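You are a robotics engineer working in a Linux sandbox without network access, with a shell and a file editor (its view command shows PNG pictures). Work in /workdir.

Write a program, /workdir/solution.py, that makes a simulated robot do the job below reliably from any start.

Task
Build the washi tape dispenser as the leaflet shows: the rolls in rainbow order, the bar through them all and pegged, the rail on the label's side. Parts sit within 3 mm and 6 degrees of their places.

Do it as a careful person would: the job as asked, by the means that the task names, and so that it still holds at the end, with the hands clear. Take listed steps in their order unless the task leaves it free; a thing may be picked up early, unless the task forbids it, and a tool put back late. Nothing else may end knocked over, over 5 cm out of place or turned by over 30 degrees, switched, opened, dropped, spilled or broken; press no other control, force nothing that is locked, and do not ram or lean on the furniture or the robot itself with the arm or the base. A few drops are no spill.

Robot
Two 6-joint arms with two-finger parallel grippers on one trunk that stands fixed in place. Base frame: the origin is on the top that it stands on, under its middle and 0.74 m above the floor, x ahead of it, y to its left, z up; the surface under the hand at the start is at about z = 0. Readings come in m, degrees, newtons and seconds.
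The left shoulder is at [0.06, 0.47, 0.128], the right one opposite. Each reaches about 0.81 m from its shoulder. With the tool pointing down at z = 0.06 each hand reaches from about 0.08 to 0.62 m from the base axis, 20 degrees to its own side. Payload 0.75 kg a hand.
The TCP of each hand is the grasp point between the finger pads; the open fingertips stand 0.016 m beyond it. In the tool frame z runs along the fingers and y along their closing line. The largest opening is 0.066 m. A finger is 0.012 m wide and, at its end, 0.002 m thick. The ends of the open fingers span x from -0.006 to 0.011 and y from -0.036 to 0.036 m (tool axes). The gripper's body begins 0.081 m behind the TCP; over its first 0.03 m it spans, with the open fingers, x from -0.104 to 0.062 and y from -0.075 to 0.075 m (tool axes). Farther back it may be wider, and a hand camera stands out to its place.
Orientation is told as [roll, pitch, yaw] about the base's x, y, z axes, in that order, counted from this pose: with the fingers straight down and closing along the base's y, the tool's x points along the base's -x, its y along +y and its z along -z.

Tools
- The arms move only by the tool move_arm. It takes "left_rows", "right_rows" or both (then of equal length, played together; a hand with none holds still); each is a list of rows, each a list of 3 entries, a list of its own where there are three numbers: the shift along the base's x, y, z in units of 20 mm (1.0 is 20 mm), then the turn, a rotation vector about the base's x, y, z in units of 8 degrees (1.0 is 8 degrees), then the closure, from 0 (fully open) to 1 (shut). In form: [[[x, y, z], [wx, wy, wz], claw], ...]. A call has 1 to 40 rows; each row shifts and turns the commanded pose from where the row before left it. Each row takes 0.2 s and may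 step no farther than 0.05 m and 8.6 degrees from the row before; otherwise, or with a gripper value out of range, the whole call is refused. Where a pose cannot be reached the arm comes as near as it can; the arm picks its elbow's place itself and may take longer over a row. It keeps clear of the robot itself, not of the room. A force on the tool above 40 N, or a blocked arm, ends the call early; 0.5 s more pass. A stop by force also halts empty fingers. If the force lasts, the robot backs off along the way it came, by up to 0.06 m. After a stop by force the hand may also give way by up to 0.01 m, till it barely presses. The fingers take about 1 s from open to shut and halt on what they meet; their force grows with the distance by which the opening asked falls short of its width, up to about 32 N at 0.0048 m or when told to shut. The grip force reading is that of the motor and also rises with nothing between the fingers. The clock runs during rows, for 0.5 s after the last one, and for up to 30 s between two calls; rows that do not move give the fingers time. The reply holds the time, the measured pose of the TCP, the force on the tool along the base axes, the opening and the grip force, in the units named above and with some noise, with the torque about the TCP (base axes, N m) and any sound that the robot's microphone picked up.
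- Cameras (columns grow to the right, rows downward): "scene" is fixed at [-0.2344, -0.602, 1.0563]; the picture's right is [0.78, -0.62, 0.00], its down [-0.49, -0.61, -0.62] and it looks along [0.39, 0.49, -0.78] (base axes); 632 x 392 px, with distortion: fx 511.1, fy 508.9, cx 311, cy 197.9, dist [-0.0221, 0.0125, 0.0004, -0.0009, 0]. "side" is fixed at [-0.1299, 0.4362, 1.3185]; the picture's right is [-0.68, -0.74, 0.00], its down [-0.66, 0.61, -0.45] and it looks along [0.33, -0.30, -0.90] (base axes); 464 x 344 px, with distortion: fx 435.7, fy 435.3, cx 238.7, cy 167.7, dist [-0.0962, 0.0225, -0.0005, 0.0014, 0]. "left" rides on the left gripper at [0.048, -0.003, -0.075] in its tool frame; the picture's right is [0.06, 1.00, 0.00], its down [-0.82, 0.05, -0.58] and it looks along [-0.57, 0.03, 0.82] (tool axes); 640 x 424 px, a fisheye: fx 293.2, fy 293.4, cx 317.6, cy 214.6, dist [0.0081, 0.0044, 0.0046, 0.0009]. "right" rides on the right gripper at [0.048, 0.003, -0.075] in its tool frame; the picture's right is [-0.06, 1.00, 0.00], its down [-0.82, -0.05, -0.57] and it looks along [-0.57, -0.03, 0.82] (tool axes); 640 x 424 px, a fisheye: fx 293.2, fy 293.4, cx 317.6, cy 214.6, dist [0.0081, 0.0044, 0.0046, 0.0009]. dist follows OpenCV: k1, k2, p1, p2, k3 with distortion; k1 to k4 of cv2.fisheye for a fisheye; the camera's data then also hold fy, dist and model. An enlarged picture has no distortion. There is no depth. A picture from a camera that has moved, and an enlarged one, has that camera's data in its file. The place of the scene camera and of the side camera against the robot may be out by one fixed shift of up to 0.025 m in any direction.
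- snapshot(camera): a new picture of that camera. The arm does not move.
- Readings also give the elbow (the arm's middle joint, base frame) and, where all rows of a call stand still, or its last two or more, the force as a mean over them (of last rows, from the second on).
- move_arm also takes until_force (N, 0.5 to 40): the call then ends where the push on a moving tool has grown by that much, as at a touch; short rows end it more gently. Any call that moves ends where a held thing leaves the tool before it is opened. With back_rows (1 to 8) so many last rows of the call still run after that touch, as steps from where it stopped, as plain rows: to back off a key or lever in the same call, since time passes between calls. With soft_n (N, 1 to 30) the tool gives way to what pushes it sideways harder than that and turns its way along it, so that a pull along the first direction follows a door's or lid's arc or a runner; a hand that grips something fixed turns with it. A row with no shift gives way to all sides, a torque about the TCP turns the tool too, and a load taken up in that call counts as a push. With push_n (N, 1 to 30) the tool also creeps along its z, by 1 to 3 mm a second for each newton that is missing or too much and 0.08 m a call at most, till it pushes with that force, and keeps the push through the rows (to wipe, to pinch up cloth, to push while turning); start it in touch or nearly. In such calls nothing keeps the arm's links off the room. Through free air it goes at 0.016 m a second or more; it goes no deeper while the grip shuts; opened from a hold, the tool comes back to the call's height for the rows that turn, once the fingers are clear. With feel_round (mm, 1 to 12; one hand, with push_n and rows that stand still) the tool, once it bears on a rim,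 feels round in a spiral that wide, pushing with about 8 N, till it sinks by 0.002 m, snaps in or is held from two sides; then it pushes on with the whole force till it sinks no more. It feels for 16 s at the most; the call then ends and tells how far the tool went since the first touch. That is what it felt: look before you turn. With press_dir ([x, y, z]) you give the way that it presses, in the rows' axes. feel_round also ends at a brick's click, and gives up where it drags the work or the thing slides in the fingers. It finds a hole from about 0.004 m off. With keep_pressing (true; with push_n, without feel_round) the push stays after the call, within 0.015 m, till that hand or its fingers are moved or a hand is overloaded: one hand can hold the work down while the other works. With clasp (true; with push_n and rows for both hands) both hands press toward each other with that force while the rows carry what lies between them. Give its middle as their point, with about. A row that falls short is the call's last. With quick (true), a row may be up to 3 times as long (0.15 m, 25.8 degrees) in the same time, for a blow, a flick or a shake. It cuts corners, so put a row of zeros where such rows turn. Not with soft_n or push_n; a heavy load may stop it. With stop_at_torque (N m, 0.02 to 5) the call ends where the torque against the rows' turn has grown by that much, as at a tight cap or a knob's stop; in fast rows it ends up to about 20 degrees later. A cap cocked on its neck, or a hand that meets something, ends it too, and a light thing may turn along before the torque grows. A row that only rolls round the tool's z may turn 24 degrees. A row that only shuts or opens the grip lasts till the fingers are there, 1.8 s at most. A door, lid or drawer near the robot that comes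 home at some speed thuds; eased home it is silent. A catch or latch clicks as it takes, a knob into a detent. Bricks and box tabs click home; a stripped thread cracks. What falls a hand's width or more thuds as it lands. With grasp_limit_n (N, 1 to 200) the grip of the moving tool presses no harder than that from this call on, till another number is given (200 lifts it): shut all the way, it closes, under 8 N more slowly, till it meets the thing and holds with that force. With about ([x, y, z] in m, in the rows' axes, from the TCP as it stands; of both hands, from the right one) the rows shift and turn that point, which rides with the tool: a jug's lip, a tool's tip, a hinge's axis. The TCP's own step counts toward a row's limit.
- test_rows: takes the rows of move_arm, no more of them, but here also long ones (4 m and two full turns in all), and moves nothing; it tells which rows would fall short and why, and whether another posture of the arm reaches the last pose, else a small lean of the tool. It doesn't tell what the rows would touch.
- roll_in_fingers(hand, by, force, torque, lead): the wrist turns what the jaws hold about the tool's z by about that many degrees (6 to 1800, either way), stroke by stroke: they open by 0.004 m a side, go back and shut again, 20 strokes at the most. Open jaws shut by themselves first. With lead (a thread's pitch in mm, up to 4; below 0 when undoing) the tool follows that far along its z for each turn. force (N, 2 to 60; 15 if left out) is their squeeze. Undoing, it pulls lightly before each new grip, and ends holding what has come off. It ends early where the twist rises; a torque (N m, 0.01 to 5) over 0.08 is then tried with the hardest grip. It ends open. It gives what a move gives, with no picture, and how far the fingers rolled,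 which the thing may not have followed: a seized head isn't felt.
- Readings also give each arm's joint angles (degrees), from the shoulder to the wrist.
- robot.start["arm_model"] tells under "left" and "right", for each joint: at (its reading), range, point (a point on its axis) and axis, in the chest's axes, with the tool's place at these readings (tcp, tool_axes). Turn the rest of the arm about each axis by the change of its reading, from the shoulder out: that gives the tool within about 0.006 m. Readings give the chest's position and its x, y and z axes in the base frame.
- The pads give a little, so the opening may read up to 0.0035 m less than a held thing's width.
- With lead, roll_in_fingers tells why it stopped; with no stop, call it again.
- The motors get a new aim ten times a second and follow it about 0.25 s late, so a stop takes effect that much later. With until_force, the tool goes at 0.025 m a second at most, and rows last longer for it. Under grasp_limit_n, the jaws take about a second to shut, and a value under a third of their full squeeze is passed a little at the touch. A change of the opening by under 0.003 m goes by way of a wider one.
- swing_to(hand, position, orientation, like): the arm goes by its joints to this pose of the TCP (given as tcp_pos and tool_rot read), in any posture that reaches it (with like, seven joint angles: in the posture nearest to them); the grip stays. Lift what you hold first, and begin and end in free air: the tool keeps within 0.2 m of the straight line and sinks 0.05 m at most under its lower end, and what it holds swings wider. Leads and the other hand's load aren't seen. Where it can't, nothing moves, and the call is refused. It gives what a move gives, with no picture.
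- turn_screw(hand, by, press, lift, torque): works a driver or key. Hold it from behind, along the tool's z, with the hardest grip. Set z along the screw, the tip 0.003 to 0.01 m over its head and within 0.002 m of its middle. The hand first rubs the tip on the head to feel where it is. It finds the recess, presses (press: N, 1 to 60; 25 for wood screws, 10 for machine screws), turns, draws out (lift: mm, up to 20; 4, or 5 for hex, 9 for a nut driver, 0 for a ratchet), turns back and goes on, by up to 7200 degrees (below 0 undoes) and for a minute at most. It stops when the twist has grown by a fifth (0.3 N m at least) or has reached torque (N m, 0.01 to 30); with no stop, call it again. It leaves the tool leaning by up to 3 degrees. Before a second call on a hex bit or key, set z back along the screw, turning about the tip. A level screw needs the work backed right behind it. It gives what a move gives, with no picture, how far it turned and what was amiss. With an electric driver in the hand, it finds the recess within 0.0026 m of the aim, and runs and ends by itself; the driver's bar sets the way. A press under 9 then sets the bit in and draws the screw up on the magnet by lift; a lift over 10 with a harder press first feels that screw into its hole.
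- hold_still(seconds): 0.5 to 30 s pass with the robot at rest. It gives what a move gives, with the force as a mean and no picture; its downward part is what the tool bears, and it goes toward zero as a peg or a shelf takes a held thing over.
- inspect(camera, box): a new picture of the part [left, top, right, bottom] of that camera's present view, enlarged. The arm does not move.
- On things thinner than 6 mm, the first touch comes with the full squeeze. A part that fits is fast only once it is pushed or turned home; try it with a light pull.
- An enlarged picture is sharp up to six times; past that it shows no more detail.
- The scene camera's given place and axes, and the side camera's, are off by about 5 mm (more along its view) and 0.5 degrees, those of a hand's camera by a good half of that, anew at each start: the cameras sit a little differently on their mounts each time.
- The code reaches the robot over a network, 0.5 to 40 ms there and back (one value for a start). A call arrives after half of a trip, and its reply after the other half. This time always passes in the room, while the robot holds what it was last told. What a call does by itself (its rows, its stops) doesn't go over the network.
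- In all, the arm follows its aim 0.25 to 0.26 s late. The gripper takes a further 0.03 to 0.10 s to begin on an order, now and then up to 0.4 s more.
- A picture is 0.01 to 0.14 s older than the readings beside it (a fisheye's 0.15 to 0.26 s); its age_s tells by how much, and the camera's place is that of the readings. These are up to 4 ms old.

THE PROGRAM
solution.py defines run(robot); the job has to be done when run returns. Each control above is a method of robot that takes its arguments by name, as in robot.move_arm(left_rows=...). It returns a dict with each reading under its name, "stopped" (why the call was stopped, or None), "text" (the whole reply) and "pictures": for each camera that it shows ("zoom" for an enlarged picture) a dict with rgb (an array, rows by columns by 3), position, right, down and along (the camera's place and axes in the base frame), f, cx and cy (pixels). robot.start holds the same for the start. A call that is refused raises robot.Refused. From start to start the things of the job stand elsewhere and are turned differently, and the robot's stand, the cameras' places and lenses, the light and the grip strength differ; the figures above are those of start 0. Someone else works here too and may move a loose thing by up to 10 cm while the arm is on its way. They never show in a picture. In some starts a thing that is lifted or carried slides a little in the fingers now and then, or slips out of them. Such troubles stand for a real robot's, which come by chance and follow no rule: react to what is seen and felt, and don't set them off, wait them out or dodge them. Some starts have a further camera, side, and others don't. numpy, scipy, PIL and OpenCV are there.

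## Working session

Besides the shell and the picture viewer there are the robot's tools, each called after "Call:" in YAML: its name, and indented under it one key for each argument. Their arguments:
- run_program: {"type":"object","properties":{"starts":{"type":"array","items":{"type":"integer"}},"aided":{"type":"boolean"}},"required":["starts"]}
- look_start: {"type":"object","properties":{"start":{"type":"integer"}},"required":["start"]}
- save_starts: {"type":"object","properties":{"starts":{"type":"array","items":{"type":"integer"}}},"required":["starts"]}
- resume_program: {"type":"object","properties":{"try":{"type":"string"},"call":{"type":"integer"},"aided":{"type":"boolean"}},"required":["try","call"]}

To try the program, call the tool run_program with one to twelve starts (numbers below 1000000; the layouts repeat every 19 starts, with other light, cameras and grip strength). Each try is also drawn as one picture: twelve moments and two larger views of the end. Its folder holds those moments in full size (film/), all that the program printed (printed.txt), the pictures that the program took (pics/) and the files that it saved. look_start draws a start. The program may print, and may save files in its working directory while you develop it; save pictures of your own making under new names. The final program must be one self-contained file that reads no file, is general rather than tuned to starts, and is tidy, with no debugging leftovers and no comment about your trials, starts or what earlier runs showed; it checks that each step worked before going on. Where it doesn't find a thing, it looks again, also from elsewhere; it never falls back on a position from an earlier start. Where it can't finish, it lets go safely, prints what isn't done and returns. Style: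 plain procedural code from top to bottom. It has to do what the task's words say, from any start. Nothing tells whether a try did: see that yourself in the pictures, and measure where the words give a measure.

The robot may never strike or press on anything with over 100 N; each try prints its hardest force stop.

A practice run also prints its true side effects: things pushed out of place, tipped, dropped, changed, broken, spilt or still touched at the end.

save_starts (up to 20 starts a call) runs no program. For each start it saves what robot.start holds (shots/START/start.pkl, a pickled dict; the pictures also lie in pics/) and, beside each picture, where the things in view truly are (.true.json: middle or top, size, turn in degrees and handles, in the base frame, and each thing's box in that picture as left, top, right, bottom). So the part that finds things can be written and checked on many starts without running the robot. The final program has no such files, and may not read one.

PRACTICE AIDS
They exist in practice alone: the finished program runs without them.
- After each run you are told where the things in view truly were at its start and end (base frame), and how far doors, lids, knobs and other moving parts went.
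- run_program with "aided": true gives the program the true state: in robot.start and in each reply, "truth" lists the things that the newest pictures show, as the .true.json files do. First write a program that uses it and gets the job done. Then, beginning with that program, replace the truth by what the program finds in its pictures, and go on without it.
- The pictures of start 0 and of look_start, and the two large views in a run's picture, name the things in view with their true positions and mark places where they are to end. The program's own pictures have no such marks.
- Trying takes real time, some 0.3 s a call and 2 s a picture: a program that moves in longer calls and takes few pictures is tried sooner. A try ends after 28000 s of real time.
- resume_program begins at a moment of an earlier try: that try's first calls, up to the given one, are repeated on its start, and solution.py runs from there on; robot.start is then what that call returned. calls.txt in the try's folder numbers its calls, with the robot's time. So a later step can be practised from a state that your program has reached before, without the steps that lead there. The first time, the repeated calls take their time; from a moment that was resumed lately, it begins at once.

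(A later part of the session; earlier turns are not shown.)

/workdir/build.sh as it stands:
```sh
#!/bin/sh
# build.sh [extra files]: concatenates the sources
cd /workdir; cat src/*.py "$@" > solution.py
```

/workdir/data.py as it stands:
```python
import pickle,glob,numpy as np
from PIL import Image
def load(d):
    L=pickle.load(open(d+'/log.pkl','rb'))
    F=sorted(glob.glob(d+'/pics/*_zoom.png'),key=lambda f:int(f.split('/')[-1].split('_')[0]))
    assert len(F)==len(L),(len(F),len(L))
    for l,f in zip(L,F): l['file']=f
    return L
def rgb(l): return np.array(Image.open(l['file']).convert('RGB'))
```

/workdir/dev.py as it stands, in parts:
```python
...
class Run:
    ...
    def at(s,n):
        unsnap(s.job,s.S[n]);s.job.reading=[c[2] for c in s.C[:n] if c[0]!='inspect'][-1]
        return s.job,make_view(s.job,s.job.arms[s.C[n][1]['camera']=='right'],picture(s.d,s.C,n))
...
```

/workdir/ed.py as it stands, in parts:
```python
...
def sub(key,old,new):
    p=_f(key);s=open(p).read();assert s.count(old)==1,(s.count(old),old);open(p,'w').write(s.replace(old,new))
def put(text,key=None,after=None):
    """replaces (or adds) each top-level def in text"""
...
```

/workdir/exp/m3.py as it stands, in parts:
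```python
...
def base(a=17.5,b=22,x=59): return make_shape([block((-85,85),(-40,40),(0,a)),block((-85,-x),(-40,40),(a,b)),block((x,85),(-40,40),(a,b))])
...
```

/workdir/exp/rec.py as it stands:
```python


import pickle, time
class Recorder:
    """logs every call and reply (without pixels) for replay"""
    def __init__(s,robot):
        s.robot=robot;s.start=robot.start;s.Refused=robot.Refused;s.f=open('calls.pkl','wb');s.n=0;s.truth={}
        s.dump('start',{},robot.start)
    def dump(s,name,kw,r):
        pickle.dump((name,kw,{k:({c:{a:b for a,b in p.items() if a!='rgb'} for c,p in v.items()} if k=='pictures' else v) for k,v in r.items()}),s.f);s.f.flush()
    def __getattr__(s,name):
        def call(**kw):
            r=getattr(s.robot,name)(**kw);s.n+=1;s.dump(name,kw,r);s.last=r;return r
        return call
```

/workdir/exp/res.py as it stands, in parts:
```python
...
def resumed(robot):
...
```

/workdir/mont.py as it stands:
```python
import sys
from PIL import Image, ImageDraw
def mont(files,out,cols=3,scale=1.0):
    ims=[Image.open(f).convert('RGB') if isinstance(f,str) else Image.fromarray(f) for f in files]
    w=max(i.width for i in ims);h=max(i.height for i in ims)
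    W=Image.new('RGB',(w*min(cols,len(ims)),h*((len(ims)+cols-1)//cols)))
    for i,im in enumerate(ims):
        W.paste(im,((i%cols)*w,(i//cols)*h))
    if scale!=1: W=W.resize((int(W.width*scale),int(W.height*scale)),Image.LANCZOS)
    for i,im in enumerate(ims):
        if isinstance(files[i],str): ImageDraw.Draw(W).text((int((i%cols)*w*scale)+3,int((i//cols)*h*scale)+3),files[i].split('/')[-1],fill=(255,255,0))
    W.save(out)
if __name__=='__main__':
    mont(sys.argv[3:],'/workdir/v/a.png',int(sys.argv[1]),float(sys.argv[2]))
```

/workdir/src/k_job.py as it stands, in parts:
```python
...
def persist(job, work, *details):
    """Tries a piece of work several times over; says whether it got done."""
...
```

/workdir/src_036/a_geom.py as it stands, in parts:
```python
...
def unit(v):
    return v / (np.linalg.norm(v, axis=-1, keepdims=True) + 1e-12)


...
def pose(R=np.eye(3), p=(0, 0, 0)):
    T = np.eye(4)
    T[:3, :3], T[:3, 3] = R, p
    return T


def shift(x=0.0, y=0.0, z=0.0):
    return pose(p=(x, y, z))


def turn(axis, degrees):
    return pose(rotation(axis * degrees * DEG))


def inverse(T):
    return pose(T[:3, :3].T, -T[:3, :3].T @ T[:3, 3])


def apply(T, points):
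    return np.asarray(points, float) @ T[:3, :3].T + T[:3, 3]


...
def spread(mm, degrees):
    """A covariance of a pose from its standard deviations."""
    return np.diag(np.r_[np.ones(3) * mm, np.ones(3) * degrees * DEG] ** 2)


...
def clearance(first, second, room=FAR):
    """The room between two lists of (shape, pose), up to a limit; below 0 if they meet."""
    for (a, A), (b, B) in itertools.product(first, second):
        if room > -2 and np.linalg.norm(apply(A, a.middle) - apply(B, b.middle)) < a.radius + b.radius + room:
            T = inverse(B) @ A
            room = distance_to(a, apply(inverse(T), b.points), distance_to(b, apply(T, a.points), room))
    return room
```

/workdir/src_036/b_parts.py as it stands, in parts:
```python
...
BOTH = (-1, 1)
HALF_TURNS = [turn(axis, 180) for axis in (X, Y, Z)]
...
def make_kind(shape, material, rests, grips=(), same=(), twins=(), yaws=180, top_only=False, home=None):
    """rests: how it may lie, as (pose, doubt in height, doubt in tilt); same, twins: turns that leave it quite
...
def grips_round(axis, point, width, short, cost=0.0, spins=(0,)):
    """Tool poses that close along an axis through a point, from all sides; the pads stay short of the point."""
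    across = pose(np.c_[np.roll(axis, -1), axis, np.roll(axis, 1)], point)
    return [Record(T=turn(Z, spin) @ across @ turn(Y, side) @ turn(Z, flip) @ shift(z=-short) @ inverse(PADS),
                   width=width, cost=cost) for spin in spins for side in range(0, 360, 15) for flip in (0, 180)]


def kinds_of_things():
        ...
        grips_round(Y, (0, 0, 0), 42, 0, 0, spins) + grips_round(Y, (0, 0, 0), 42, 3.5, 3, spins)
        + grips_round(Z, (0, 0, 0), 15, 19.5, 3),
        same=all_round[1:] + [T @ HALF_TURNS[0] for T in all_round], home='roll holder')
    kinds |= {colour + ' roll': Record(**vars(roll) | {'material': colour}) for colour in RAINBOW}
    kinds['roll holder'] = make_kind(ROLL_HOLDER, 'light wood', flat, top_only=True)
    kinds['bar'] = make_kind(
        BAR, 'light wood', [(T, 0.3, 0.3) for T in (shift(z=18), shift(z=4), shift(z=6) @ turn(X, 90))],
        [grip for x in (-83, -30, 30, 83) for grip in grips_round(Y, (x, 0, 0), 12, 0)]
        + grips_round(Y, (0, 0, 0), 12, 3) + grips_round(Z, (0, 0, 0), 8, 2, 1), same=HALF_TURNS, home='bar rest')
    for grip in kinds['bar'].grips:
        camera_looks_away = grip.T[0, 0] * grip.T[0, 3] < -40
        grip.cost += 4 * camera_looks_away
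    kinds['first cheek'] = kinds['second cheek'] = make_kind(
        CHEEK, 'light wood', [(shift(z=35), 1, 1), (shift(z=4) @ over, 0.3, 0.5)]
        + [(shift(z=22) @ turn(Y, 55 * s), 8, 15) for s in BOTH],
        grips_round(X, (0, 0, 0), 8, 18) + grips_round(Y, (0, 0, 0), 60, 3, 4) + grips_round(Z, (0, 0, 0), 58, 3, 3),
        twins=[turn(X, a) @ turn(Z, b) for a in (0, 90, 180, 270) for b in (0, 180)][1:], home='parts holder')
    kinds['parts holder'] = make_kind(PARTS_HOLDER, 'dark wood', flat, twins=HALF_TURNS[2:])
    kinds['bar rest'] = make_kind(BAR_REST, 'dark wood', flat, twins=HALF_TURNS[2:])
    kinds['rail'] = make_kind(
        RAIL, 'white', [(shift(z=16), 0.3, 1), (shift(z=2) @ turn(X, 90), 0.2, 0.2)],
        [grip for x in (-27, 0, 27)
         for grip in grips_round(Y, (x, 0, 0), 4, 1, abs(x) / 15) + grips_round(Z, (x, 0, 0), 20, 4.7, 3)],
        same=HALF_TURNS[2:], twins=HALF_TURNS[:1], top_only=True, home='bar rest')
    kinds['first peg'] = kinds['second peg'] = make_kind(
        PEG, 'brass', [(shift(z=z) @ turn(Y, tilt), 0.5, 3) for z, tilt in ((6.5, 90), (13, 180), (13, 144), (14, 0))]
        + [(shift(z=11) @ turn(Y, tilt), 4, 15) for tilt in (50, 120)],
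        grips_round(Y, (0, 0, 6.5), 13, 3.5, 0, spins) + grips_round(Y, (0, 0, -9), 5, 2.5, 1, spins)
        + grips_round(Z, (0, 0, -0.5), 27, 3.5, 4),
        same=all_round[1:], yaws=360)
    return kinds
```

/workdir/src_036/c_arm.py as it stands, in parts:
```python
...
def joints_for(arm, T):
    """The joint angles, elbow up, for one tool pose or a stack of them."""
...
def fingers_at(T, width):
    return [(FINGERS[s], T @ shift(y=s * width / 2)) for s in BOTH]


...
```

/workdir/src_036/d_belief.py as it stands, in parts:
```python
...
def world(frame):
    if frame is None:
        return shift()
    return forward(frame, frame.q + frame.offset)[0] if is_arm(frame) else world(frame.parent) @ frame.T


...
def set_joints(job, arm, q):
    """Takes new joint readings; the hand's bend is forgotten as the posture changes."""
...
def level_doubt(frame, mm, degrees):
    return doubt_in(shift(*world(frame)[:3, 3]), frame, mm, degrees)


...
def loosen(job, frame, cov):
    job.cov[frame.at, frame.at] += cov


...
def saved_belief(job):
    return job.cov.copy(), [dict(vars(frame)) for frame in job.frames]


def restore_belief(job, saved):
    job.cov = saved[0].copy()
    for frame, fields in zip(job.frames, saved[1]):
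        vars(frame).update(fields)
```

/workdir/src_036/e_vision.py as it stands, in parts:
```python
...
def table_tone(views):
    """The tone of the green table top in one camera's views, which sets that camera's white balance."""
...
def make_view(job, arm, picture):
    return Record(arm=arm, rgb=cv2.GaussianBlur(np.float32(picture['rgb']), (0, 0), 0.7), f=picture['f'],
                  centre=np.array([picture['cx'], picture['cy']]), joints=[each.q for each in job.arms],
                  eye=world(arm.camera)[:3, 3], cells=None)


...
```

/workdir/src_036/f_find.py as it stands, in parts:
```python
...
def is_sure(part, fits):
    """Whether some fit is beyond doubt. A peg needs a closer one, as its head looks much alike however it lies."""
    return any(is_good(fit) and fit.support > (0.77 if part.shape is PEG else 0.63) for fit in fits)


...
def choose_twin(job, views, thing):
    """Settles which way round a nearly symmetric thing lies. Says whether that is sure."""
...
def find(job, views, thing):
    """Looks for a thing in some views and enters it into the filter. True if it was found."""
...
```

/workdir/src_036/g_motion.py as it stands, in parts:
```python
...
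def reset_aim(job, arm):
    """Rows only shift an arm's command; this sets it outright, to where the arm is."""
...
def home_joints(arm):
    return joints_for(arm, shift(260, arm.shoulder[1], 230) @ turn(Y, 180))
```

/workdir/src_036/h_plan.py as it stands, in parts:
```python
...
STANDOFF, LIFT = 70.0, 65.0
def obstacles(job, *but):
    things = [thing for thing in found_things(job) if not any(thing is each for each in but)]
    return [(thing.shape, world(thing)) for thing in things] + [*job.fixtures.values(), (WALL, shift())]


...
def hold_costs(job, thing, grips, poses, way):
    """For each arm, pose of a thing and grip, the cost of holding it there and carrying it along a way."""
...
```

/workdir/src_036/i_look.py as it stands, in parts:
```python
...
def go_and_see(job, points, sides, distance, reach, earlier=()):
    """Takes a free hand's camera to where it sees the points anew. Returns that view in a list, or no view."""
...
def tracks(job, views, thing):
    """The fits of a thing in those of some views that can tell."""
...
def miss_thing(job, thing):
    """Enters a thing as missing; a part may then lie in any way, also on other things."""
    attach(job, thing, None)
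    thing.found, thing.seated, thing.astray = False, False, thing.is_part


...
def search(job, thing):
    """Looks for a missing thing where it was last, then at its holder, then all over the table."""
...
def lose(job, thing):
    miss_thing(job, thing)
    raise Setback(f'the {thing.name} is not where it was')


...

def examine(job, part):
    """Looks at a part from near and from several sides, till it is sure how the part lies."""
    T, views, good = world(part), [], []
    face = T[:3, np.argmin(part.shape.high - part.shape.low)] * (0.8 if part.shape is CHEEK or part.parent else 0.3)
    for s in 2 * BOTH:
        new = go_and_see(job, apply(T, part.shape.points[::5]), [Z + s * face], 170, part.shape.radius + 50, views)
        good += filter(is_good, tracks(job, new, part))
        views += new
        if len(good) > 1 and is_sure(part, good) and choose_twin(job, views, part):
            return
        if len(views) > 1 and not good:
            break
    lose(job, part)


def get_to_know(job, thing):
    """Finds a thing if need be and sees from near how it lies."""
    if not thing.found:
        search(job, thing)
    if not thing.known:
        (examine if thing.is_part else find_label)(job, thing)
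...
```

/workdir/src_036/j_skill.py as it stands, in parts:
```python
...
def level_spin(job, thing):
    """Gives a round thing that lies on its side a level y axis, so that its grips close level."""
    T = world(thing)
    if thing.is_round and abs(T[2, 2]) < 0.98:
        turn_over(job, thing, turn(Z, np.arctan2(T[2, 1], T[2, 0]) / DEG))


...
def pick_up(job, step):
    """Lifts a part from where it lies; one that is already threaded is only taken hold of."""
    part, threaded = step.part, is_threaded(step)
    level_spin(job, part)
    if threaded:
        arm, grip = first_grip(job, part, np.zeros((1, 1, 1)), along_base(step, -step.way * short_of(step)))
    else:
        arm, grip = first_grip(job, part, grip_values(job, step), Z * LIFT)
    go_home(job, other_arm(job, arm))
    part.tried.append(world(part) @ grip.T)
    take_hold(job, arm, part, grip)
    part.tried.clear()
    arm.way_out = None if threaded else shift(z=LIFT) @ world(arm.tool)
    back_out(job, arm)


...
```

Call:
run_program:
  starts: [225,218,244,263]
  aided: true

```text
start 225: the program ran to its end; ended at 1068 s after 782 calls; force stops 0; side effects: none; picture: runs/037_start225/film.png
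truly, at the start (base frame, m): dispenser base middle [0.176, 0.01, 0.015], turned 50.0 degrees; dotted tape roll middle [0.235, 0.252, 0.029], turned 28.0 degrees; dotted tape roll middle [0.203, 0.338, 0.03], turned -152.0 degrees; dotted tape roll middle [0.279, 0.159, 0.029], turned 24.0 degrees; dotted tape roll middle [0.222, 0.276, 0.022], turned 97.0 degrees; dotted tape roll middle [0.268, 0.186, 0.022], turned 79.0 degrees; dotted tape roll middle [0.205, 0.312, 0.027], turned 74.0 degrees; end cheek middle [0.408, 0.251, 0.035], turned -120.0 degrees; lock peg middle [0.244, -0.115, 0.014], turned 37.0 degrees; end cheek middle [0.38, 0.204, 0.035], turned -120.0 degrees; lock peg middle [0.3, -0.094, 0.014], turned -8.0 degrees; spindle bar middle [0.088, -0.19, 0.018], turned -119.0 degrees; notched rail middle [0.134, -0.215, 0.016], turned -119.0 degrees; roll holder middle [0.223, 0.277, 0.007], turned -65.0 degrees; parts holder middle [0.371, 0.186, 0.011], turned -120.0 degrees; bar rest middle [0.111, -0.203, 0.007], turned -119.0 degrees
truly, at the end (base frame, m): dispenser base middle [0.228, -0.016, 0.015], turned 46.0 degrees; dotted tape roll middle [0.195, -0.05, 0.033], turned 136.0 degrees; dotted tape roll middle [0.209, -0.038, 0.033], turned 136.0 degrees; dotted tape roll middle [0.221, -0.022, 0.033], turned 136.0 degrees; dotted tape roll middle [0.234, -0.009, 0.033], turned -44.0 degrees; dotted tape roll middle [0.248, 0.005, 0.033], turned 136.0 degrees; dotted tape roll middle [0.26, 0.019, 0.033], turned -44.0 degrees; end cheek middle [0.274, 0.032, 0.037], turned 46.0 degrees; lock peg middle [0.282, 0.043, 0.041], turned 32.0 degrees; end cheek middle [0.183, -0.064, 0.037], turned 46.0 degrees; lock peg middle [0.173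, -0.074, 0.041], turned 173.0 degrees; spindle bar middle [0.228, -0.016, 0.038], turned -133.0 degrees; notched rail middle [0.244, -0.032, 0.063], turned -134.0 degrees; roll holder middle [0.223, 0.278, 0.007], turned -65.0 degrees; parts holder middle [0.372, 0.186, 0.011], turned -120.0 degrees; bar rest middle [0.111, -0.203, 0.007], turned -119.0 degrees
the base is not where it was
the violet roll is not where it was
The dispenser is built.

start 218: the program ran to its end; ended at 1124 s after 839 calls; force stops 0; side effects: none; picture: runs/037_start218/film.png
truly, at the start (base frame, m): dispenser base middle [0.433, -0.29, 0.015], turned -106.0 degrees; dotted tape roll middle [0.246, 0.065, 0.029], turned 179.0 degrees; dotted tape roll middle [0.249, 0.215, 0.029], turned 179.0 degrees; dotted tape roll middle [0.244, -0.035, 0.029], turned 179.0 degrees; dotted tape roll middle [0.247, 0.115, 0.029], turned 179.0 degrees; dotted tape roll middle [0.245, 0.015, 0.029], turned 179.0 degrees; dotted tape roll middle [0.248, 0.165, 0.029], turned 179.0 degrees; end cheek middle [0.356, 0.177, 0.035], turned -95.0 degrees; lock peg middle [0.113, 0.003, 0.006], turned 98.0 degrees; end cheek middle [0.351, 0.122, 0.035], turned -95.0 degrees; lock peg middle [0.318, -0.237, 0.006], turned -156.0 degrees; spindle bar middle [0.172, -0.261, 0.018], turned -115.0 degrees; notched rail middle [0.218, -0.283, 0.016], turned -115.0 degrees; parts holder middle [0.35, 0.102, 0.011], turned -95.0 degrees; roll holder middle [0.245, 0.09, 0.007], turned -91.0 degrees; bar rest middle [0.195, -0.272, 0.007], turned -115.0 degrees
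truly, at the end (base frame, m): dispenser base middle [0.436, -0.288, 0.015], turned -105.0 degrees; dotted tape roll middle [0.448, -0.241, 0.033], turned 166.0 degrees; dotted tape roll middle [0.445, -0.26, 0.033], turned -15.0 degrees; dotted tape roll middle [0.439, -0.279, 0.033], turned -16.0 degrees; dotted tape roll middle [0.435, -0.297, 0.033], turned 165.0 degrees; dotted tape roll middle [0.429, -0.316, 0.033], turned 164.0 degrees; dotted tape roll middle [0.423, -0.335, 0.033], turned -15.0 degrees; end cheek middle [0.42, -0.352, 0.037], turned -105.0 degrees; lock peg middle [0.416, -0.365, 0.041], turned 87.0 degrees; end cheek middle [0.453, -0.224, 0.037], turned -105.0 degrees; lock peg middle [0.456, -0.212, 0.041], turned -2.0 degrees; spindle bar middle [0.436, -0.289, 0.038], turned -104.0 degrees; notched rail middle [0.415, -0.282, 0.063], turned -104.0 degrees; bar rest middle [0.195, -0.272, 0.007], turned -116.0 degrees; parts holder middle [0.35, 0.103, 0.011], turned -95.0 degrees; roll holder middle [0.247, 0.09, 0.007], turned -91.0 degrees
The dispenser is built.

start 244: the program ran to its end; ended at 1212 s after 919 calls; force stops 0; side effects: none; picture: runs/037_start244/film.png
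truly, at the start (base frame, m): dispenser base middle [0.176, 0.01, 0.015], turned 50.0 degrees; dotted tape roll middle [0.235, 0.252, 0.029], turned 28.0 degrees; dotted tape roll middle [0.203, 0.338, 0.03], turned -152.0 degrees; dotted tape roll middle [0.279, 0.159, 0.029], turned 24.0 degrees; dotted tape roll middle [0.222, 0.276, 0.022], turned 97.0 degrees; dotted tape roll middle [0.268, 0.186, 0.022], turned 79.0 degrees; dotted tape roll middle [0.205, 0.312, 0.027], turned 74.0 degrees; end cheek middle [0.408, 0.251, 0.035], turned -120.0 degrees; lock peg middle [0.244, -0.115, 0.014], turned 37.0 degrees; end cheek middle [0.38, 0.204, 0.035], turned -120.0 degrees; lock peg middle [0.3, -0.094, 0.014], turned -8.0 degrees; spindle bar middle [0.088, -0.19, 0.018], turned -119.0 degrees; notched rail middle [0.134, -0.215, 0.016], turned -119.0 degrees; parts holder middle [0.371, 0.186, 0.011], turned -120.0 degrees; roll holder middle [0.223, 0.277, 0.007], turned -65.0 degrees; leaflet middle [0.596, -0.092, 0.133], turned -86.0 degrees
truly, at the end (base frame, m): dispenser base middle [0.176, 0.01, 0.015], turned 50.0 degrees; dotted tape roll middle [0.145, -0.027, 0.033], turned 141.0 degrees; dotted tape roll middle [0.159, -0.012, 0.033], turned -40.0 degrees; dotted tape roll middle [0.169, 0.003, 0.033], turned 140.0 degrees; dotted tape roll middle [0.182, 0.017, 0.033], turned -39.0 degrees; dotted tape roll middle [0.194, 0.033, 0.033], turned 142.0 degrees; dotted tape roll middle [0.207, 0.047, 0.033], turned -39.0 degrees; end cheek middle [0.218, 0.061, 0.037], turned 50.0 degrees; lock peg middle [0.226, 0.071, 0.041], turned 5.0 degrees; end cheek middle [0.134, -0.04, 0.037], turned 50.0 degrees; lock peg middle [0.126, -0.052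, 0.041], turned 36.0 degrees; spindle bar middle [0.176, 0.009, 0.038], turned -129.0 degrees; notched rail middle [0.194, -0.004, 0.063], turned -130.0 degrees; roll holder middle [0.223, 0.278, 0.007], turned -65.0 degrees; parts holder middle [0.373, 0.188, 0.011], turned -120.0 degrees; bar rest middle [0.111, -0.203, 0.007], turned -119.0 degrees
the violet roll is not where it was
the first peg is not where it was
The dispenser is built.

start 263: the program ran to its end; ended at 1051 s after 782 calls; force stops 0; side effects: none; picture: runs/037_start263/film.png
truly, at the start (base frame, m): dispenser base middle [0.176, 0.01, 0.015], turned 50.0 degrees; dotted tape roll middle [0.235, 0.252, 0.029], turned 28.0 degrees; dotted tape roll middle [0.203, 0.338, 0.03], turned -152.0 degrees; dotted tape roll middle [0.279, 0.159, 0.029], turned 24.0 degrees; dotted tape roll middle [0.222, 0.276, 0.022], turned 97.0 degrees; dotted tape roll middle [0.268, 0.186, 0.022], turned 79.0 degrees; dotted tape roll middle [0.205, 0.312, 0.027], turned 74.0 degrees; end cheek middle [0.408, 0.251, 0.035], turned -120.0 degrees; lock peg middle [0.244, -0.115, 0.014], turned 37.0 degrees; end cheek middle [0.38, 0.204, 0.035], turned -120.0 degrees; lock peg middle [0.3, -0.094, 0.014], turned -8.0 degrees; spindle bar middle [0.088, -0.19, 0.018], turned -119.0 degrees; notched rail middle [0.134, -0.215, 0.016], turned -119.0 degrees; roll holder middle [0.223, 0.277, 0.007], turned -65.0 degrees; parts holder middle [0.371, 0.186, 0.011], turned -120.0 degrees; bar rest middle [0.111, -0.203, 0.007], turned -119.0 degrees
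truly, at the end (base frame, m): dispenser base middle [0.176, 0.01, 0.015], turned 50.0 degrees; dotted tape roll middle [0.145, -0.026, 0.033], turned 140.0 degrees; dotted tape roll middle [0.157, -0.011, 0.033], turned -40.0 degrees; dotted tape roll middle [0.169, 0.002, 0.033], turned 140.0 degrees; dotted tape roll middle [0.181, 0.018, 0.033], turned -40.0 degrees; dotted tape roll middle [0.195, 0.031, 0.033], turned 139.0 degrees; dotted tape roll middle [0.206, 0.047, 0.033], turned -40.0 degrees; end cheek middle [0.218, 0.06, 0.037], turned 50.0 degrees; lock peg middle [0.226, 0.071, 0.041], turned 4.0 degrees; end cheek middle [0.134, -0.041, 0.037], turned 50.0 degrees; lock peg middle [0.127, -0.052, 0.041], turned 107.0 degrees; spindle bar middle [0.176, 0.009, 0.038], turned -129.0 degrees; notched rail middle [0.193, -0.005, 0.063], turned -130.0 degrees; roll holder middle [0.223, 0.278, 0.007], turned -65.0 degrees; parts holder middle [0.373, 0.188, 0.011], turned -119.0 degrees; bar rest middle [0.112, -0.203, 0.007], turned -119.0 degrees
the violet roll is not where it was
The dispenser is built.
```

```bash
cd /workdir; for r in 225 244 263; do echo == $r; awk '/mount first peg|mount second peg/{p=1} p{print} /take_hold ->/{p=0}' runs/037_start$r/log.txt | grep -v "slide\|settle\|first_grip\|grip_values\|see .*roll\|see base\|cheek\|holder\|see bar\|see rail" | cut -c1-120 | head -24; done; grep -n -A4 "^PEG =" src/b_parts.py
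```

```text
== 225
 576   792 mount first peg
 579   797  see first peg r579:s0.89 c0.80 L61 d0.7/1.0
 582   804  see first peg r582:s0.88 c0.73 L61 d0.6/0.8
 583   808  take_hold right first peg pad[0.9 0.  9.9] z[-0.3  0.  -1. ] y[0. 1. 0.] q[54.7 46.9 64.4  5.  84.9  7.8]
 586   814   see first peg r586:s0.94 c0.94 L40 d0.2/0.0
 589   817   see first peg r589:s0.78 c0.77 L43 d0.5/0.1
 592   820  take_hold -> width 11.6 
 651   888 mount second peg
 654   894  see second peg r654:s0.90 c0.81 L61 d1.0/1.9
 657   899  see second peg l657:s0.91 c0.82 L61 d1.3/0.6
 658   906  take_hold left second peg pad[1.7 0.5 9.5] z[-0.5 -0.1 -0.9] y[ 0.3 -1.  -0. ] q[-64.3  61.2  42.7 -26.9  64
 661   910   see second peg l661:s0.93 c0.91 L64 d0.7/1.0
 664   913   see second peg l664:s0.90 c0.82 L68 d0.8/0.7
 669   918  take_hold -> width 11.2 
== 244
 570   737 mount first peg
 573   742  see first peg r573:s0.92 c0.82 L61 d1.2/2.3
 576   746  see first peg l576:s0.92 c0.80 L60 d1.5/1.7
 577   753  take_hold right first peg pad[ 0.8 -0.5  9.9] z[-0.2  0.1 -1. ] y[0.5 0.9 0. ] q[51.6 44.7 68.4 11.  80.5 32
 580   758   see first peg r580:s0.94 c0.94 L40 d0.4/0.0
 583   761   see first peg r583:s0.84 c0.86 L43 d0.2/0.1
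 586   764  take_hold -> width 11.6 
 677   874 mount first peg
 677   874  search first peg
 683   884   see second peg l680:s0.90 c0.87 L58 d0.7/5.1 r683:s0.82 c0.92 L46 d0.9/0.9
 683   884   find -> first peg [  68.2 -137.4    5.7] z[ 0.4  0.9 -0. ] 
 686   889  see first peg r686:s0.85 c0.83 L80 d1.1/1.7
 689   893  see first peg r689:s0.82 c0.84 L74 d1.0/1.8
 690   898  take_hold right first peg pad[ 2.4  0.  -9.6] z[-1.   0.   0.3] y[0. 1. 0.] q[  92.8   12.2  123.6   -9.9   
 693   905   see first peg r693:s0.84 c0.87 L76 d0.8/1.6
 696   908   see first peg r696:s0.85 c0.85 L79 d0.6/0.4
 699   911  take_hold -> width 3.6 
 775  1018 mount second peg
 778  1023  see second peg r778:s0.91 c0.84 L60 d0.9/1.5
 781  1027  see second peg l781:s0.91 c0.78 L61 d1.1/0.7
 782  1035  take_hold left second peg pad[0.8 0.5 9.9] z[-0.2 -0.1 -1. ] y[-0.5  0.9  0. ] q[ -70.2   61.6   38.5   -5.6
 785  1044   see second peg l785:s0.94 c0.95 L40 d0.5/0.1
 788  1047   see second peg l788:s0.81 c0.73 L43 d0.5/0.4
 792  1052  take_hold -> width 11.6 
== 263
 570   760 mount first peg
 573   769  see first peg r573:s0.90 c0.81 L61 d1.4/1.5
 576   773  see first peg l576:s0.91 c0.83 L60 d1.7/1.2
 577   780  take_hold right first peg pad[0.5 0.8 9.9] z[-0.1 -0.2 -1. ] y[-0.9  0.5  0. ] q[ 61.5  43.2  71.   -9.   77
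 580   786   see first peg r580:s0.94 c0.95 L40 d0.5/0.1
 583   789   see first peg r583:s0.92 c0.92 L42 d0.5/0.7
 586   792  take_hold -> width 11.4 
 644   857 mount second peg
 647   864  see second peg r647:s0.91 c0.80 L61 d1.3/1.7
 650   868  see second peg l650:s0.91 c0.81 L60 d1.8/1.3
 651   876  take_hold left second peg pad[0.8 0.5 9.9] z[-0.2 -0.1 -1. ] y[-0.5  0.9  0. ] q[ -69.9   61.5   38.5   -6.3
 654   886   see second peg l654:s0.93 c0.94 L40 d1.1/0.3
 657   888   see second peg l657:s0.84 c0.85 L43 d0.3/0.6
 663   895  take_hold -> width 11.7 
24:PEG = make_shape([turned((6.4, 0), (6.4, 10.8), (4, 13), corners=24),
25-                  turned((2.35, 0), (2.35, -10.4), (1.1, -14), corners=24)], pitch=1.5)
26-RAIL = make_shape([block((-80, 80), (-2, 2), (-5, 10))]
27-                  + [block(x, (-2, 2), (-10, -5)) for x in ((-80, -71), (-61.7, 61.7), (71, 80))])
28-BAR_REST = make_shape(
```

```bash
cd /workdir && cat > recon.py <<'E'
# views of a final-build run (pics only) with the belief of a debug run of the same start
from dev import *
import json,dev
class Recon:
    def __init__(s,dbg,fin):
        s.R=Run(dbg);s.nom=[a.camera.T.copy() for a in s.R.job.arms];s.D=f'runs/{fin}/pics/'
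    def view(s,n,a=None,width=66):
        job=s.R.job;j=json.load(open(f'{s.D}{n}_zoom.json'));rgb=np.array(Image.open(f'{s.D}{n}_zoom.png').convert('RGB'))
        if a is None:
            t=table_tone([Record(rgb=np.float32(rgb))]);a=int(np.argmin([np.linalg.norm((t-x.table)[:2]) for x in job.arms]))
        arm=job.arms[a];U,_,V=np.linalg.svd(np.c_[j['right'],j['down'],j['along']]);T=pose(U@V,1000*np.array(j['position']))
        set_joints(job,job.arms[1-a],home_joints(job.arms[1-a]));set_joints(job,arm,joints_for(arm,T@inverse(s.nom[a])));arm.width=width
        v=make_view(job,arm,dict(j,rgb=rgb));v.n=n;return v
def show(f): return '-' if f is None else 's%.2f c%.2f L%.0f ev%.0f st%.0f'%(f.support,f.colour,f.length,f.evidence,f.strain)
def where(t): return f'{world(t)[:3,3].round(1)} z{world(t)[:3,2]}'
E
cat > t_225.py <<'E'
from recon import *
C=Recon('037_start225','036_start225');job,v=C.R.at(579)
P=[job.things[k+' peg'] for k in('first','second')];print([where(p) for p in P],[a.table for a in job.arms])
th=max(P,key=lambda p:world(p)[0,3]);b=job.things['base'];b.T=shift(176,10)@turn(Z,4)@shift(-228,16)@b.T
B=saved_belief(job);_a=dev.assume
def assume(job,views,thing,guess):
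    e=_a(job,views,thing,guess)
    if e>0 and len(sys.argv)>1: print('   guess',guess.T[:3,3].round(),guess.T[2,2].round(1),'->',where(thing),round(e))
    return e
dev.assume=assume
for ns in [(615,618,621,624),(631,634),(638,641,644,647),(654,657),(660,663,667,670),(683,686,689,692),(706,709,712),(754,757)]:
    restore_belief(job,B);V=[C.view(n) for n in ns];print(ns,[v.arm.side[0] for v in V],[show(f)[:11] for f in tracks(job,V,th)])
    restore_belief(job,B);th.T=shift(z=-1)@th.T@turn(X,180);miss_thing(job,th);t=time.time();print('  find',find(job,V,th),where(th),'%.0fs'%(time.time()-t))
E
./py t_225.py
```

```text
['[304.7 -94.9  13.9] z[-0.01 -0.01  1.  ]', '[ 249.4 -115.8   13.9] z[-0.03  0.    1.  ]'] [array([-0.15, -0.18,  4.88], dtype=float32), array([-0.14, -0.22,  4.8 ], dtype=float32)]
(615, 618, 621, 624) ['r', 'r', 'r', 'l'] ['s0.91 c0.68', 's0.91 c0.72', 's0.88 c0.73', 's0.91 c0.72']
  find True [304.3 -96.1  14. ] z[-0.  0.  1.] 3s
(631, 634) ['l', 'r'] ['s0.92 c0.87', 's0.86 c0.78']
  find True [305.9 -95.9  13.1] z[-0.02  0.01 -1.  ] 1s
(638, 641, 644, 647) ['r', 'r', 'l', 'r'] ['s0.92 c0.69', 's0.91 c0.70', 's0.92 c0.71', 's0.88 c0.71']
  find True [305.  -95.5  14. ] z[0. 0. 1.] 3s
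(654, 657) ['l', 'r'] ['s0.93 c0.87', 's0.89 c0.78']
  find True [306.  -99.5  13. ] z[-0.01  0.   -1.  ] 1s
(660, 663, 667, 670) ['l', 'r', 'r', 'r'] ['s0.91 c0.72', 's0.90 c0.71', 's0.92 c0.70', 's0.87 c0.71']
  find True [304.9 -95.8  13.9] z[0. 0. 1.] 3s
(683, 686, 689, 692) ['l', 'r', 'r', 'r'] ['s0.92 c0.71', 's0.89 c0.70', 's0.91 c0.69', 's0.88 c0.73']
  find True [305.  -95.8  13.9] z[0. 0. 1.] 3s
(706, 709, 712) ['l', 'r', 'r'] ['s0.92 c0.72', 's0.91 c0.70', 's0.91 c0.68']
  find True [309.1 -94.   13.1] z[-0.01 -0.   -1.  ] 2s
(754, 757) ['r', 'r'] ['s0.91 c0.68', 's0.91 c0.67']
  find True [301.9 -95.2  13.1] z[-0.01  0.02 -1.  ] 1s
```

```bash
cd /workdir && python3 ed.py make_kind handover_costs placing_costs && python3 - <<'E'
from ed import *
put('''def examine(job, part):
    """Looks at a part from near and from several sides, till it is sure how the part lies.
    If it doesn't lie as believed, it is sought anew in these views."""
    def is_plain(good):
        return len(good) > 1 and is_sure(part, good) and choose_twin(job, views, part)

    T, views, good = world(part), [], []
    face = T[:3, np.argmin(part.shape.high - part.shape.low)] * (0.8 if part.parent else part.slant)
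    for s in 2 * BOTH:
        new = go_and_see(job, apply(T, part.shape.points[::5]), [Z + s * face], 170, part.shape.radius + 50, views)
        good += filter(is_good, tracks(job, new, part))
        views += new
        if is_plain(good):
            return
        if len(views) > 1 and not good:
            break
    miss_thing(job, part)
    if not (find(job, views, part) and is_plain([*filter(is_good, tracks(job, views, part))])):
        lose(job, part)
''')
E
```

```text
def make_kind(shape, material, rests, grips=(), same=(), twins=(), yaws=180, top_only=False, home=None):
    """rests: how it may lie, as (pose, doubt in height, doubt in tilt); same, twins: turns that leave it quite
    or nearly alike; yaws: the turn about the vertical after which it looks alike; home: its holder."""
    grips = [grip for grip in grips if clearance(fingers_at(grip.T, grip.width + 3), [(shape, shift())], 1) > 0.8]
    return Record(shape=shape, material=material, rests=rests, grips=grips, same=[shift(), *same], twins=[*twins],
                  yaws=yaws, top_only=top_only, home=home, is_part=len(rests) > 1, is_round=len(same) > 4,
                  rough=spread(0.1, 0.1) if grips else spread(1.5, 0.7))

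def handover_costs(given, taken):
    """A guess at how well each of some grips can hand a part over to each of others."""
    def apart(depth, first=0, second=0):
        return cdist(*([apply(grip.T, (3, s * grip.width / 2, depth)) for grip in grips]
                       for grips, s in ((given, first), (taken, second))))

    angle = np.arccos(np.clip(np.inner(*([grip.T[:3, 2] for grip in grips] for grips in (given, taken))), -1, 1)) / DEG
    pads = np.min([apart(10, *sides) for sides in itertools.product(BOTH, BOTH)], 0)
    knuckles, palms = apart(-40), apart(-100)
    costs = 4 + (np.maximum(angle - 110, 0) / 25) ** 2 + (np.maximum(185 - palms, 0) / 25) ** 2
    return np.where((pads > 13) & (knuckles > 60) & (palms > 130), costs + np.maximum(25 - pads, 0) / 4, np.inf)

def placing_costs(job, step, grips):
    """For each way in, arm, way round of the part and grip, the cost of putting a part in its place."""
    part, costs = step.part, []
    for way in step.ways:
        start, end = (shift(*along_base(step, way * out)) @ seat_of(step) for out in (step.start, max(step.end, 0)))
        blocked = np.inf if clearance([(part.shape, start)], obstacles(job, part)) < 2 else 0
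        costs.append(hold_costs(job, part, grips, end @ np.array(part.same), (start - end)[:3, 3]) + blocked)
    return np.array(costs)
```

```bash
cd /workdir && python3 - <<'E'
from ed import *
put('''def make_kind(shape, material, rests, grips=(), same=(), twins=(), yaws=180, top_only=False, home=None, face=0.3 * Z):
    """rests: how it may lie, as (pose, doubt in height, doubt in tilt); same, twins: turns that leave it quite
    or nearly alike; yaws: the turn about the vertical after which it looks alike; home: its holder;
    face: the slant, in its own axes, from which it is best examined."""
    grips = [grip for grip in grips if clearance(fingers_at(grip.T, grip.width + 3), [(shape, shift())], 1) > 0.8]
    return Record(shape=shape, material=material, rests=rests, grips=grips, same=[shift(), *same], twins=[*twins],
                  yaws=yaws, top_only=top_only, home=home, face=face, is_part=len(rests) > 1, is_round=len(same) > 4,
                  rough=spread(0.1, 0.1) if grips else spread(1.5, 0.7))
''')
sub('i','''    T, views, good = world(part), [], []
    face = T[:3, np.argmin(part.shape.high - part.shape.low)] * (0.8 if part.parent else part.slant)
''','''    level_spin(job, part)
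    T, views, good = world(part), [], []
    face = T[:3, :3] @ (0.8 * unit(part.face) if part.parent else part.face)
''')
sub('b',"[1:], home='parts holder')","[1:],\n        home='parts holder', face=0.8 * X)")
sub('b',"same=all_round[1:], yaws=360)","same=all_round[1:], yaws=360, face=0.8 * Y)")
sub('b','''        [grip for x in (-27, 0, 27)
         for grip in grips_round(Y, (x, 0, 0), 4, 1, abs(x) / 15) + grips_round(Z, (x, 0, 0), 20, 4.7, 3)],
        same=HALF_TURNS[2:], twins=HALF_TURNS[:1], top_only=True, home='bar rest')''','''        [grip for x in (-27, 0, 27) for grip in grips_round(Y, (x, 0, 0), 4, 1, abs(x) / 15)]
        + [grip for x in range(-78, 79, 26) for grip in grips_round(Z, (x, 0, 0), 20, 4.7, 3 + (x / 45) ** 2)],
        same=HALF_TURNS[2:], twins=HALF_TURNS[:1], top_only=True, home='bar rest', face=0.3 * Y)''')
sub('b','''        + grips_round(Y, (0, 0, 0), 12, 3) + grips_round(Z, (0, 0, 0), 8, 2, 1), same=HALF_TURNS, home='bar rest')''','''        + [grip for x in (-84, -50, 0, 50, 84) for grip in grips_round(Y, (x, 0, 0), 12, 3, abs(x) / 10)]
        + grips_round(Z, (0, 0, 0), 8, 2, 1), same=HALF_TURNS, home='bar rest')''')
import re
s=open('src/j_skill.py').read();m=re.search(r'def level_spin.*?\n\n\n',s,re.S);open('src/j_skill.py','w').write(s.replace(m.group(0),''))
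s=open('src/i_look.py').read();open('src/i_look.py','w').write(s.replace('def examine(',m.group(0)+'def examine('))
E
cat > t_adj.py <<'E'
# parts lying right beside a holder: is there a grip?
from dev import *
R=Run('037_start218');n=[k for k in sorted(R.S) if k>40][0];job,_=R.at(n);rng=np.random.default_rng(1)
for a in job.arms:
    if a.held: a.held.found=False;a.held=None
for name,home,rest in [('rail','bar rest',1),('bar','bar rest',1),('bar','bar rest',2),('second cheek','parts holder',1),('first peg','base',0),('red roll','roll holder',None)]:
    th,H=job.things[name],job.things[home];T0=th.T;bad=[];N=16
    for k in range(N):
        s=rng.choice([-1,1]);A=turn(Z,rng.normal()*5)@(th.rests[rest][0] if rest is not None else shift(z=7.5));x=rng.normal()*10;g=rng.uniform(0,3)
        th.T=next(T for y in np.arange(30,120,.5) for T in [world(H)@shift(x,s*y)@A] if clearance([(th.shape,T)],[(H.shape,world(H))])>g and y>H.shape.high[1])
        if clearance([(th.shape,th.T)],obstacles(job,th))<0: continue
        c=hold_costs(job,th,th.grips,[world(th)],Z*LIFT).min();bad.append(round(c,0))
    th.T=T0;print(name,rest,np.sort(bad),flush=True)
E
(SRC=src_036 ./py t_adj.py > /tmp/a.txt 2>&1 & ./py t_adj.py > /tmp/b.txt 2>&1; wait); cat /tmp/a.txt /tmp/b.txt
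```

```text
rail 1 [ 4.  6. 15. 19. inf inf inf inf inf inf inf inf inf inf inf inf]
bar 1 [ 2. inf inf inf inf inf inf inf inf inf inf inf inf inf inf inf]
bar 2 [ 3.  5.  8. inf inf inf inf inf inf inf inf inf inf inf inf inf]
second cheek 1 [3. 3. 3. 3. 3. 3. 3. 3.]
first peg 0 [ 6.  6.  7.  7. 15. 16. 16. 17. inf inf inf inf inf inf inf inf]
red roll None [0. 0. 0. 0. 0. 0. 0. 0. 0.]
rail 1 [ 4.  6.  6.  7.  8.  8.  9.  9. 10. 12. 17. 17. 17. 22. inf inf]
bar 1 [ 2. 12. 12. 12. 12. 12. 12. 13. 14. 15. 16. 16. 17. 18. 18. 19.]
bar 2 [ 3.  5.  8. inf inf inf inf inf inf inf inf inf inf inf inf inf]
second cheek 1 [3. 3. 3. 3. 3. 3. 3. 3.]
first peg 0 [ 6.  6.  7.  7. 15. 16. 16. 17. inf inf inf inf inf inf inf inf]
red roll None [0. 0. 0. 0. 0. 0. 0. 0. 0.]
```

```bash
cd /workdir && python3 - <<'E'
from ed import *
sub('b','''        + [grip for x in range(-78, 79, 26) for grip in grips_round(Z, (x, 0, 0), 20, 4.7, 3 + (x / 45) ** 2)],
''','''        + [grip for x in (-82, *range(-78, 79, 26), 82)
           for grip in grips_round(Z, (x, 0, 0), 20, 4.7, 3 + (x / 45) ** 2 + 12 * (abs(x) > 80))],
''')
sub('b','''        + [grip for x in (-84, -50, 0, 50, 84) for grip in grips_round(Y, (x, 0, 0), 12, 3, abs(x) / 10)]
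        + grips_round(Z, (0, 0, 0), 8, 2, 1), same=HALF_TURNS, home='bar rest')''','''        + [grip for x in (-84, -50, 0, 50, 84) for grip in grips_round(Y, (x, 0, 0), 12, 3, abs(x) / 10)]
        + [grip for x in (-87, 0, 87) for grip in grips_round(Z, (x, 0, 0), 8, 2, 1 + abs(x) / 10)],
        same=HALF_TURNS, home='bar rest')''')
E
./py t_adj.py | head -3
grep -n "mount rail" runs/037_start218/log.txt; sed -n '770,790p' runs/036_start218/calls.txt | tr '\n' ';'
```

```text
rail 1 [ 4.  6.  6.  7.  8.  8.  9.  9. 10. 12. 17. 17. 17. 22. 28. inf]
bar 1 [ 2. 12. 12. 12. 12. 12. 12. 13. 14. 15. 16. 16. 17. 18. 18. 19.]
bar 2 [ 3.  5.  8. 10. 13. 13. 13. 13. 13. 14. 14. 14. 14. 14. 14. 19.]
891: 777  1038 mount rail
770 1010.9 s move_arm;771 1011.9 s hold_still;772 1011.9 s inspect;773 1013.1 s move_arm;774 1014.0 s move_arm;775 1015.1 s move_arm;776 1017.4 s move_arm;777 1018.5 s move_arm;778 1019.2 s swing_to;779 1021.9 s move_arm;780 1022.7 s swing_to;781 1028.5 s move_arm;782 1029.5 s hold_still;783 1029.5 s inspect;784 1032.2 s move_arm;785 1033.2 s hold_still;786 1033.2 s inspect;787 1036.0 s move_arm;788 1037.0 s hold_still;789 1037.0 s inspect;790 1039.2 s move_arm;Traceback (most recent call last):
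  File "/workdir/t_adj.py", line 13, in <module>
    th.T=T0;print(name,rest,np.sort(bad),flush=True)
            ~~~~~^^^^^^^^^^^^^^^^^^^^^^^^^^^^^^^^^^^
BrokenPipeError: [Errno 32] Broken pipe
Exception ignored on flushing sys.stdout:
BrokenPipeError: [Errno 32] Broken pipe
```

```bash
cd /workdir && ./py mkres.py 037_start218 777 && cat > exp/r1.py <<'E'


def run(robot):
    try:
        job,steps=resumed(robot);base=job.things['base']
        base.T=MOVE@base.T
        loosen(job,base,level_doubt(base,(1,1,0.1),(0.1,0.1,0.7)))
        for a in job.arms: reset_aim(job,a);a.claw=0.;a.way_out=None
        prepare(job)
        for work in 3*[*((mount,s) for s in steps),(look_over,steps),(centre_bar,steps[9:11])]:
            if not persist(job,*work): break
        persist(job,clear_hands);print([s.part.seated for s in steps])
    except Exception: print(traceback.format_exc()[-700:])
E
cat > exp/r2.py <<'E'
MOVE=shift(-3,-1)
def prepare(job): miss_thing(job,job.things['rail'])
E
./build.sh exp/rec.py exp/dbg.py exp/res.py exp/r1.py exp/r2.py
```

```text
(no output)
```

Call:
resume_program:
  try: "036_start218"
  call: 887
  aided: true

```text
start 218: the program ran to its end; ended at 1314 s after 125 calls; force stops 0; side effects: none; picture: runs/038_start218/film.png
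truly, at the start (base frame, m): dispenser base middle [0.433, -0.29, 0.015], turned -106.0 degrees; dotted tape roll middle [0.246, 0.065, 0.029], turned 179.0 degrees; dotted tape roll middle [0.249, 0.215, 0.029], turned 179.0 degrees; dotted tape roll middle [0.244, -0.035, 0.029], turned 179.0 degrees; dotted tape roll middle [0.247, 0.115, 0.029], turned 179.0 degrees; dotted tape roll middle [0.245, 0.015, 0.029], turned 179.0 degrees; dotted tape roll middle [0.248, 0.165, 0.029], turned 179.0 degrees; end cheek middle [0.356, 0.177, 0.035], turned -95.0 degrees; lock peg middle [0.113, 0.003, 0.006], turned 98.0 degrees; end cheek middle [0.351, 0.122, 0.035], turned -95.0 degrees; lock peg middle [0.318, -0.237, 0.006], turned -156.0 degrees; spindle bar middle [0.172, -0.261, 0.018], turned -115.0 degrees; notched rail middle [0.218, -0.283, 0.016], turned -115.0 degrees; parts holder middle [0.35, 0.102, 0.011], turned -95.0 degrees; roll holder middle [0.245, 0.09, 0.007], turned -91.0 degrees; bar rest middle [0.195, -0.272, 0.007], turned -115.0 degrees
truly, at the end (base frame, m): dispenser base middle [0.433, -0.289, 0.015], turned -105.0 degrees; dotted tape roll middle [0.446, -0.243, 0.033], turned 166.0 degrees; dotted tape roll middle [0.441, -0.261, 0.033], turned 165.0 degrees; dotted tape roll middle [0.436, -0.28, 0.033], turned -15.0 degrees; dotted tape roll middle [0.431, -0.298, 0.033], turned 165.0 degrees; dotted tape roll middle [0.426, -0.317, 0.033], turned 166.0 degrees; dotted tape roll middle [0.419, -0.335, 0.033], turned -15.0 degrees; end cheek middle [0.416, -0.353, 0.037], turned -105.0 degrees; lock peg middle [0.413, -0.367, 0.041], turned 84.0 degrees; end cheek middle [0.45, -0.226, 0.037], turned -105.0 degrees; lock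 peg middle [0.453, -0.214, 0.041], turned -4.0 degrees; spindle bar middle [0.433, -0.291, 0.038], turned -105.0 degrees; notched rail middle [0.25, -0.3, 0.005], turned -122.0 degrees; bar rest middle [0.195, -0.272, 0.007], turned -116.0 degrees; parts holder middle [0.35, 0.103, 0.011], turned -95.0 degrees; roll holder middle [0.247, 0.089, 0.007], turned -91.0 degrees
no hand can get at the rail
no hand can get at the rail
no hand can get at the rail
no hand can get at the rail
no hand can get at the rail
no hand can get at the rail
no hand can get at the rail
no hand can get at the rail
[True, True, True, True, True, True, True, True, True, True, True, False]
```

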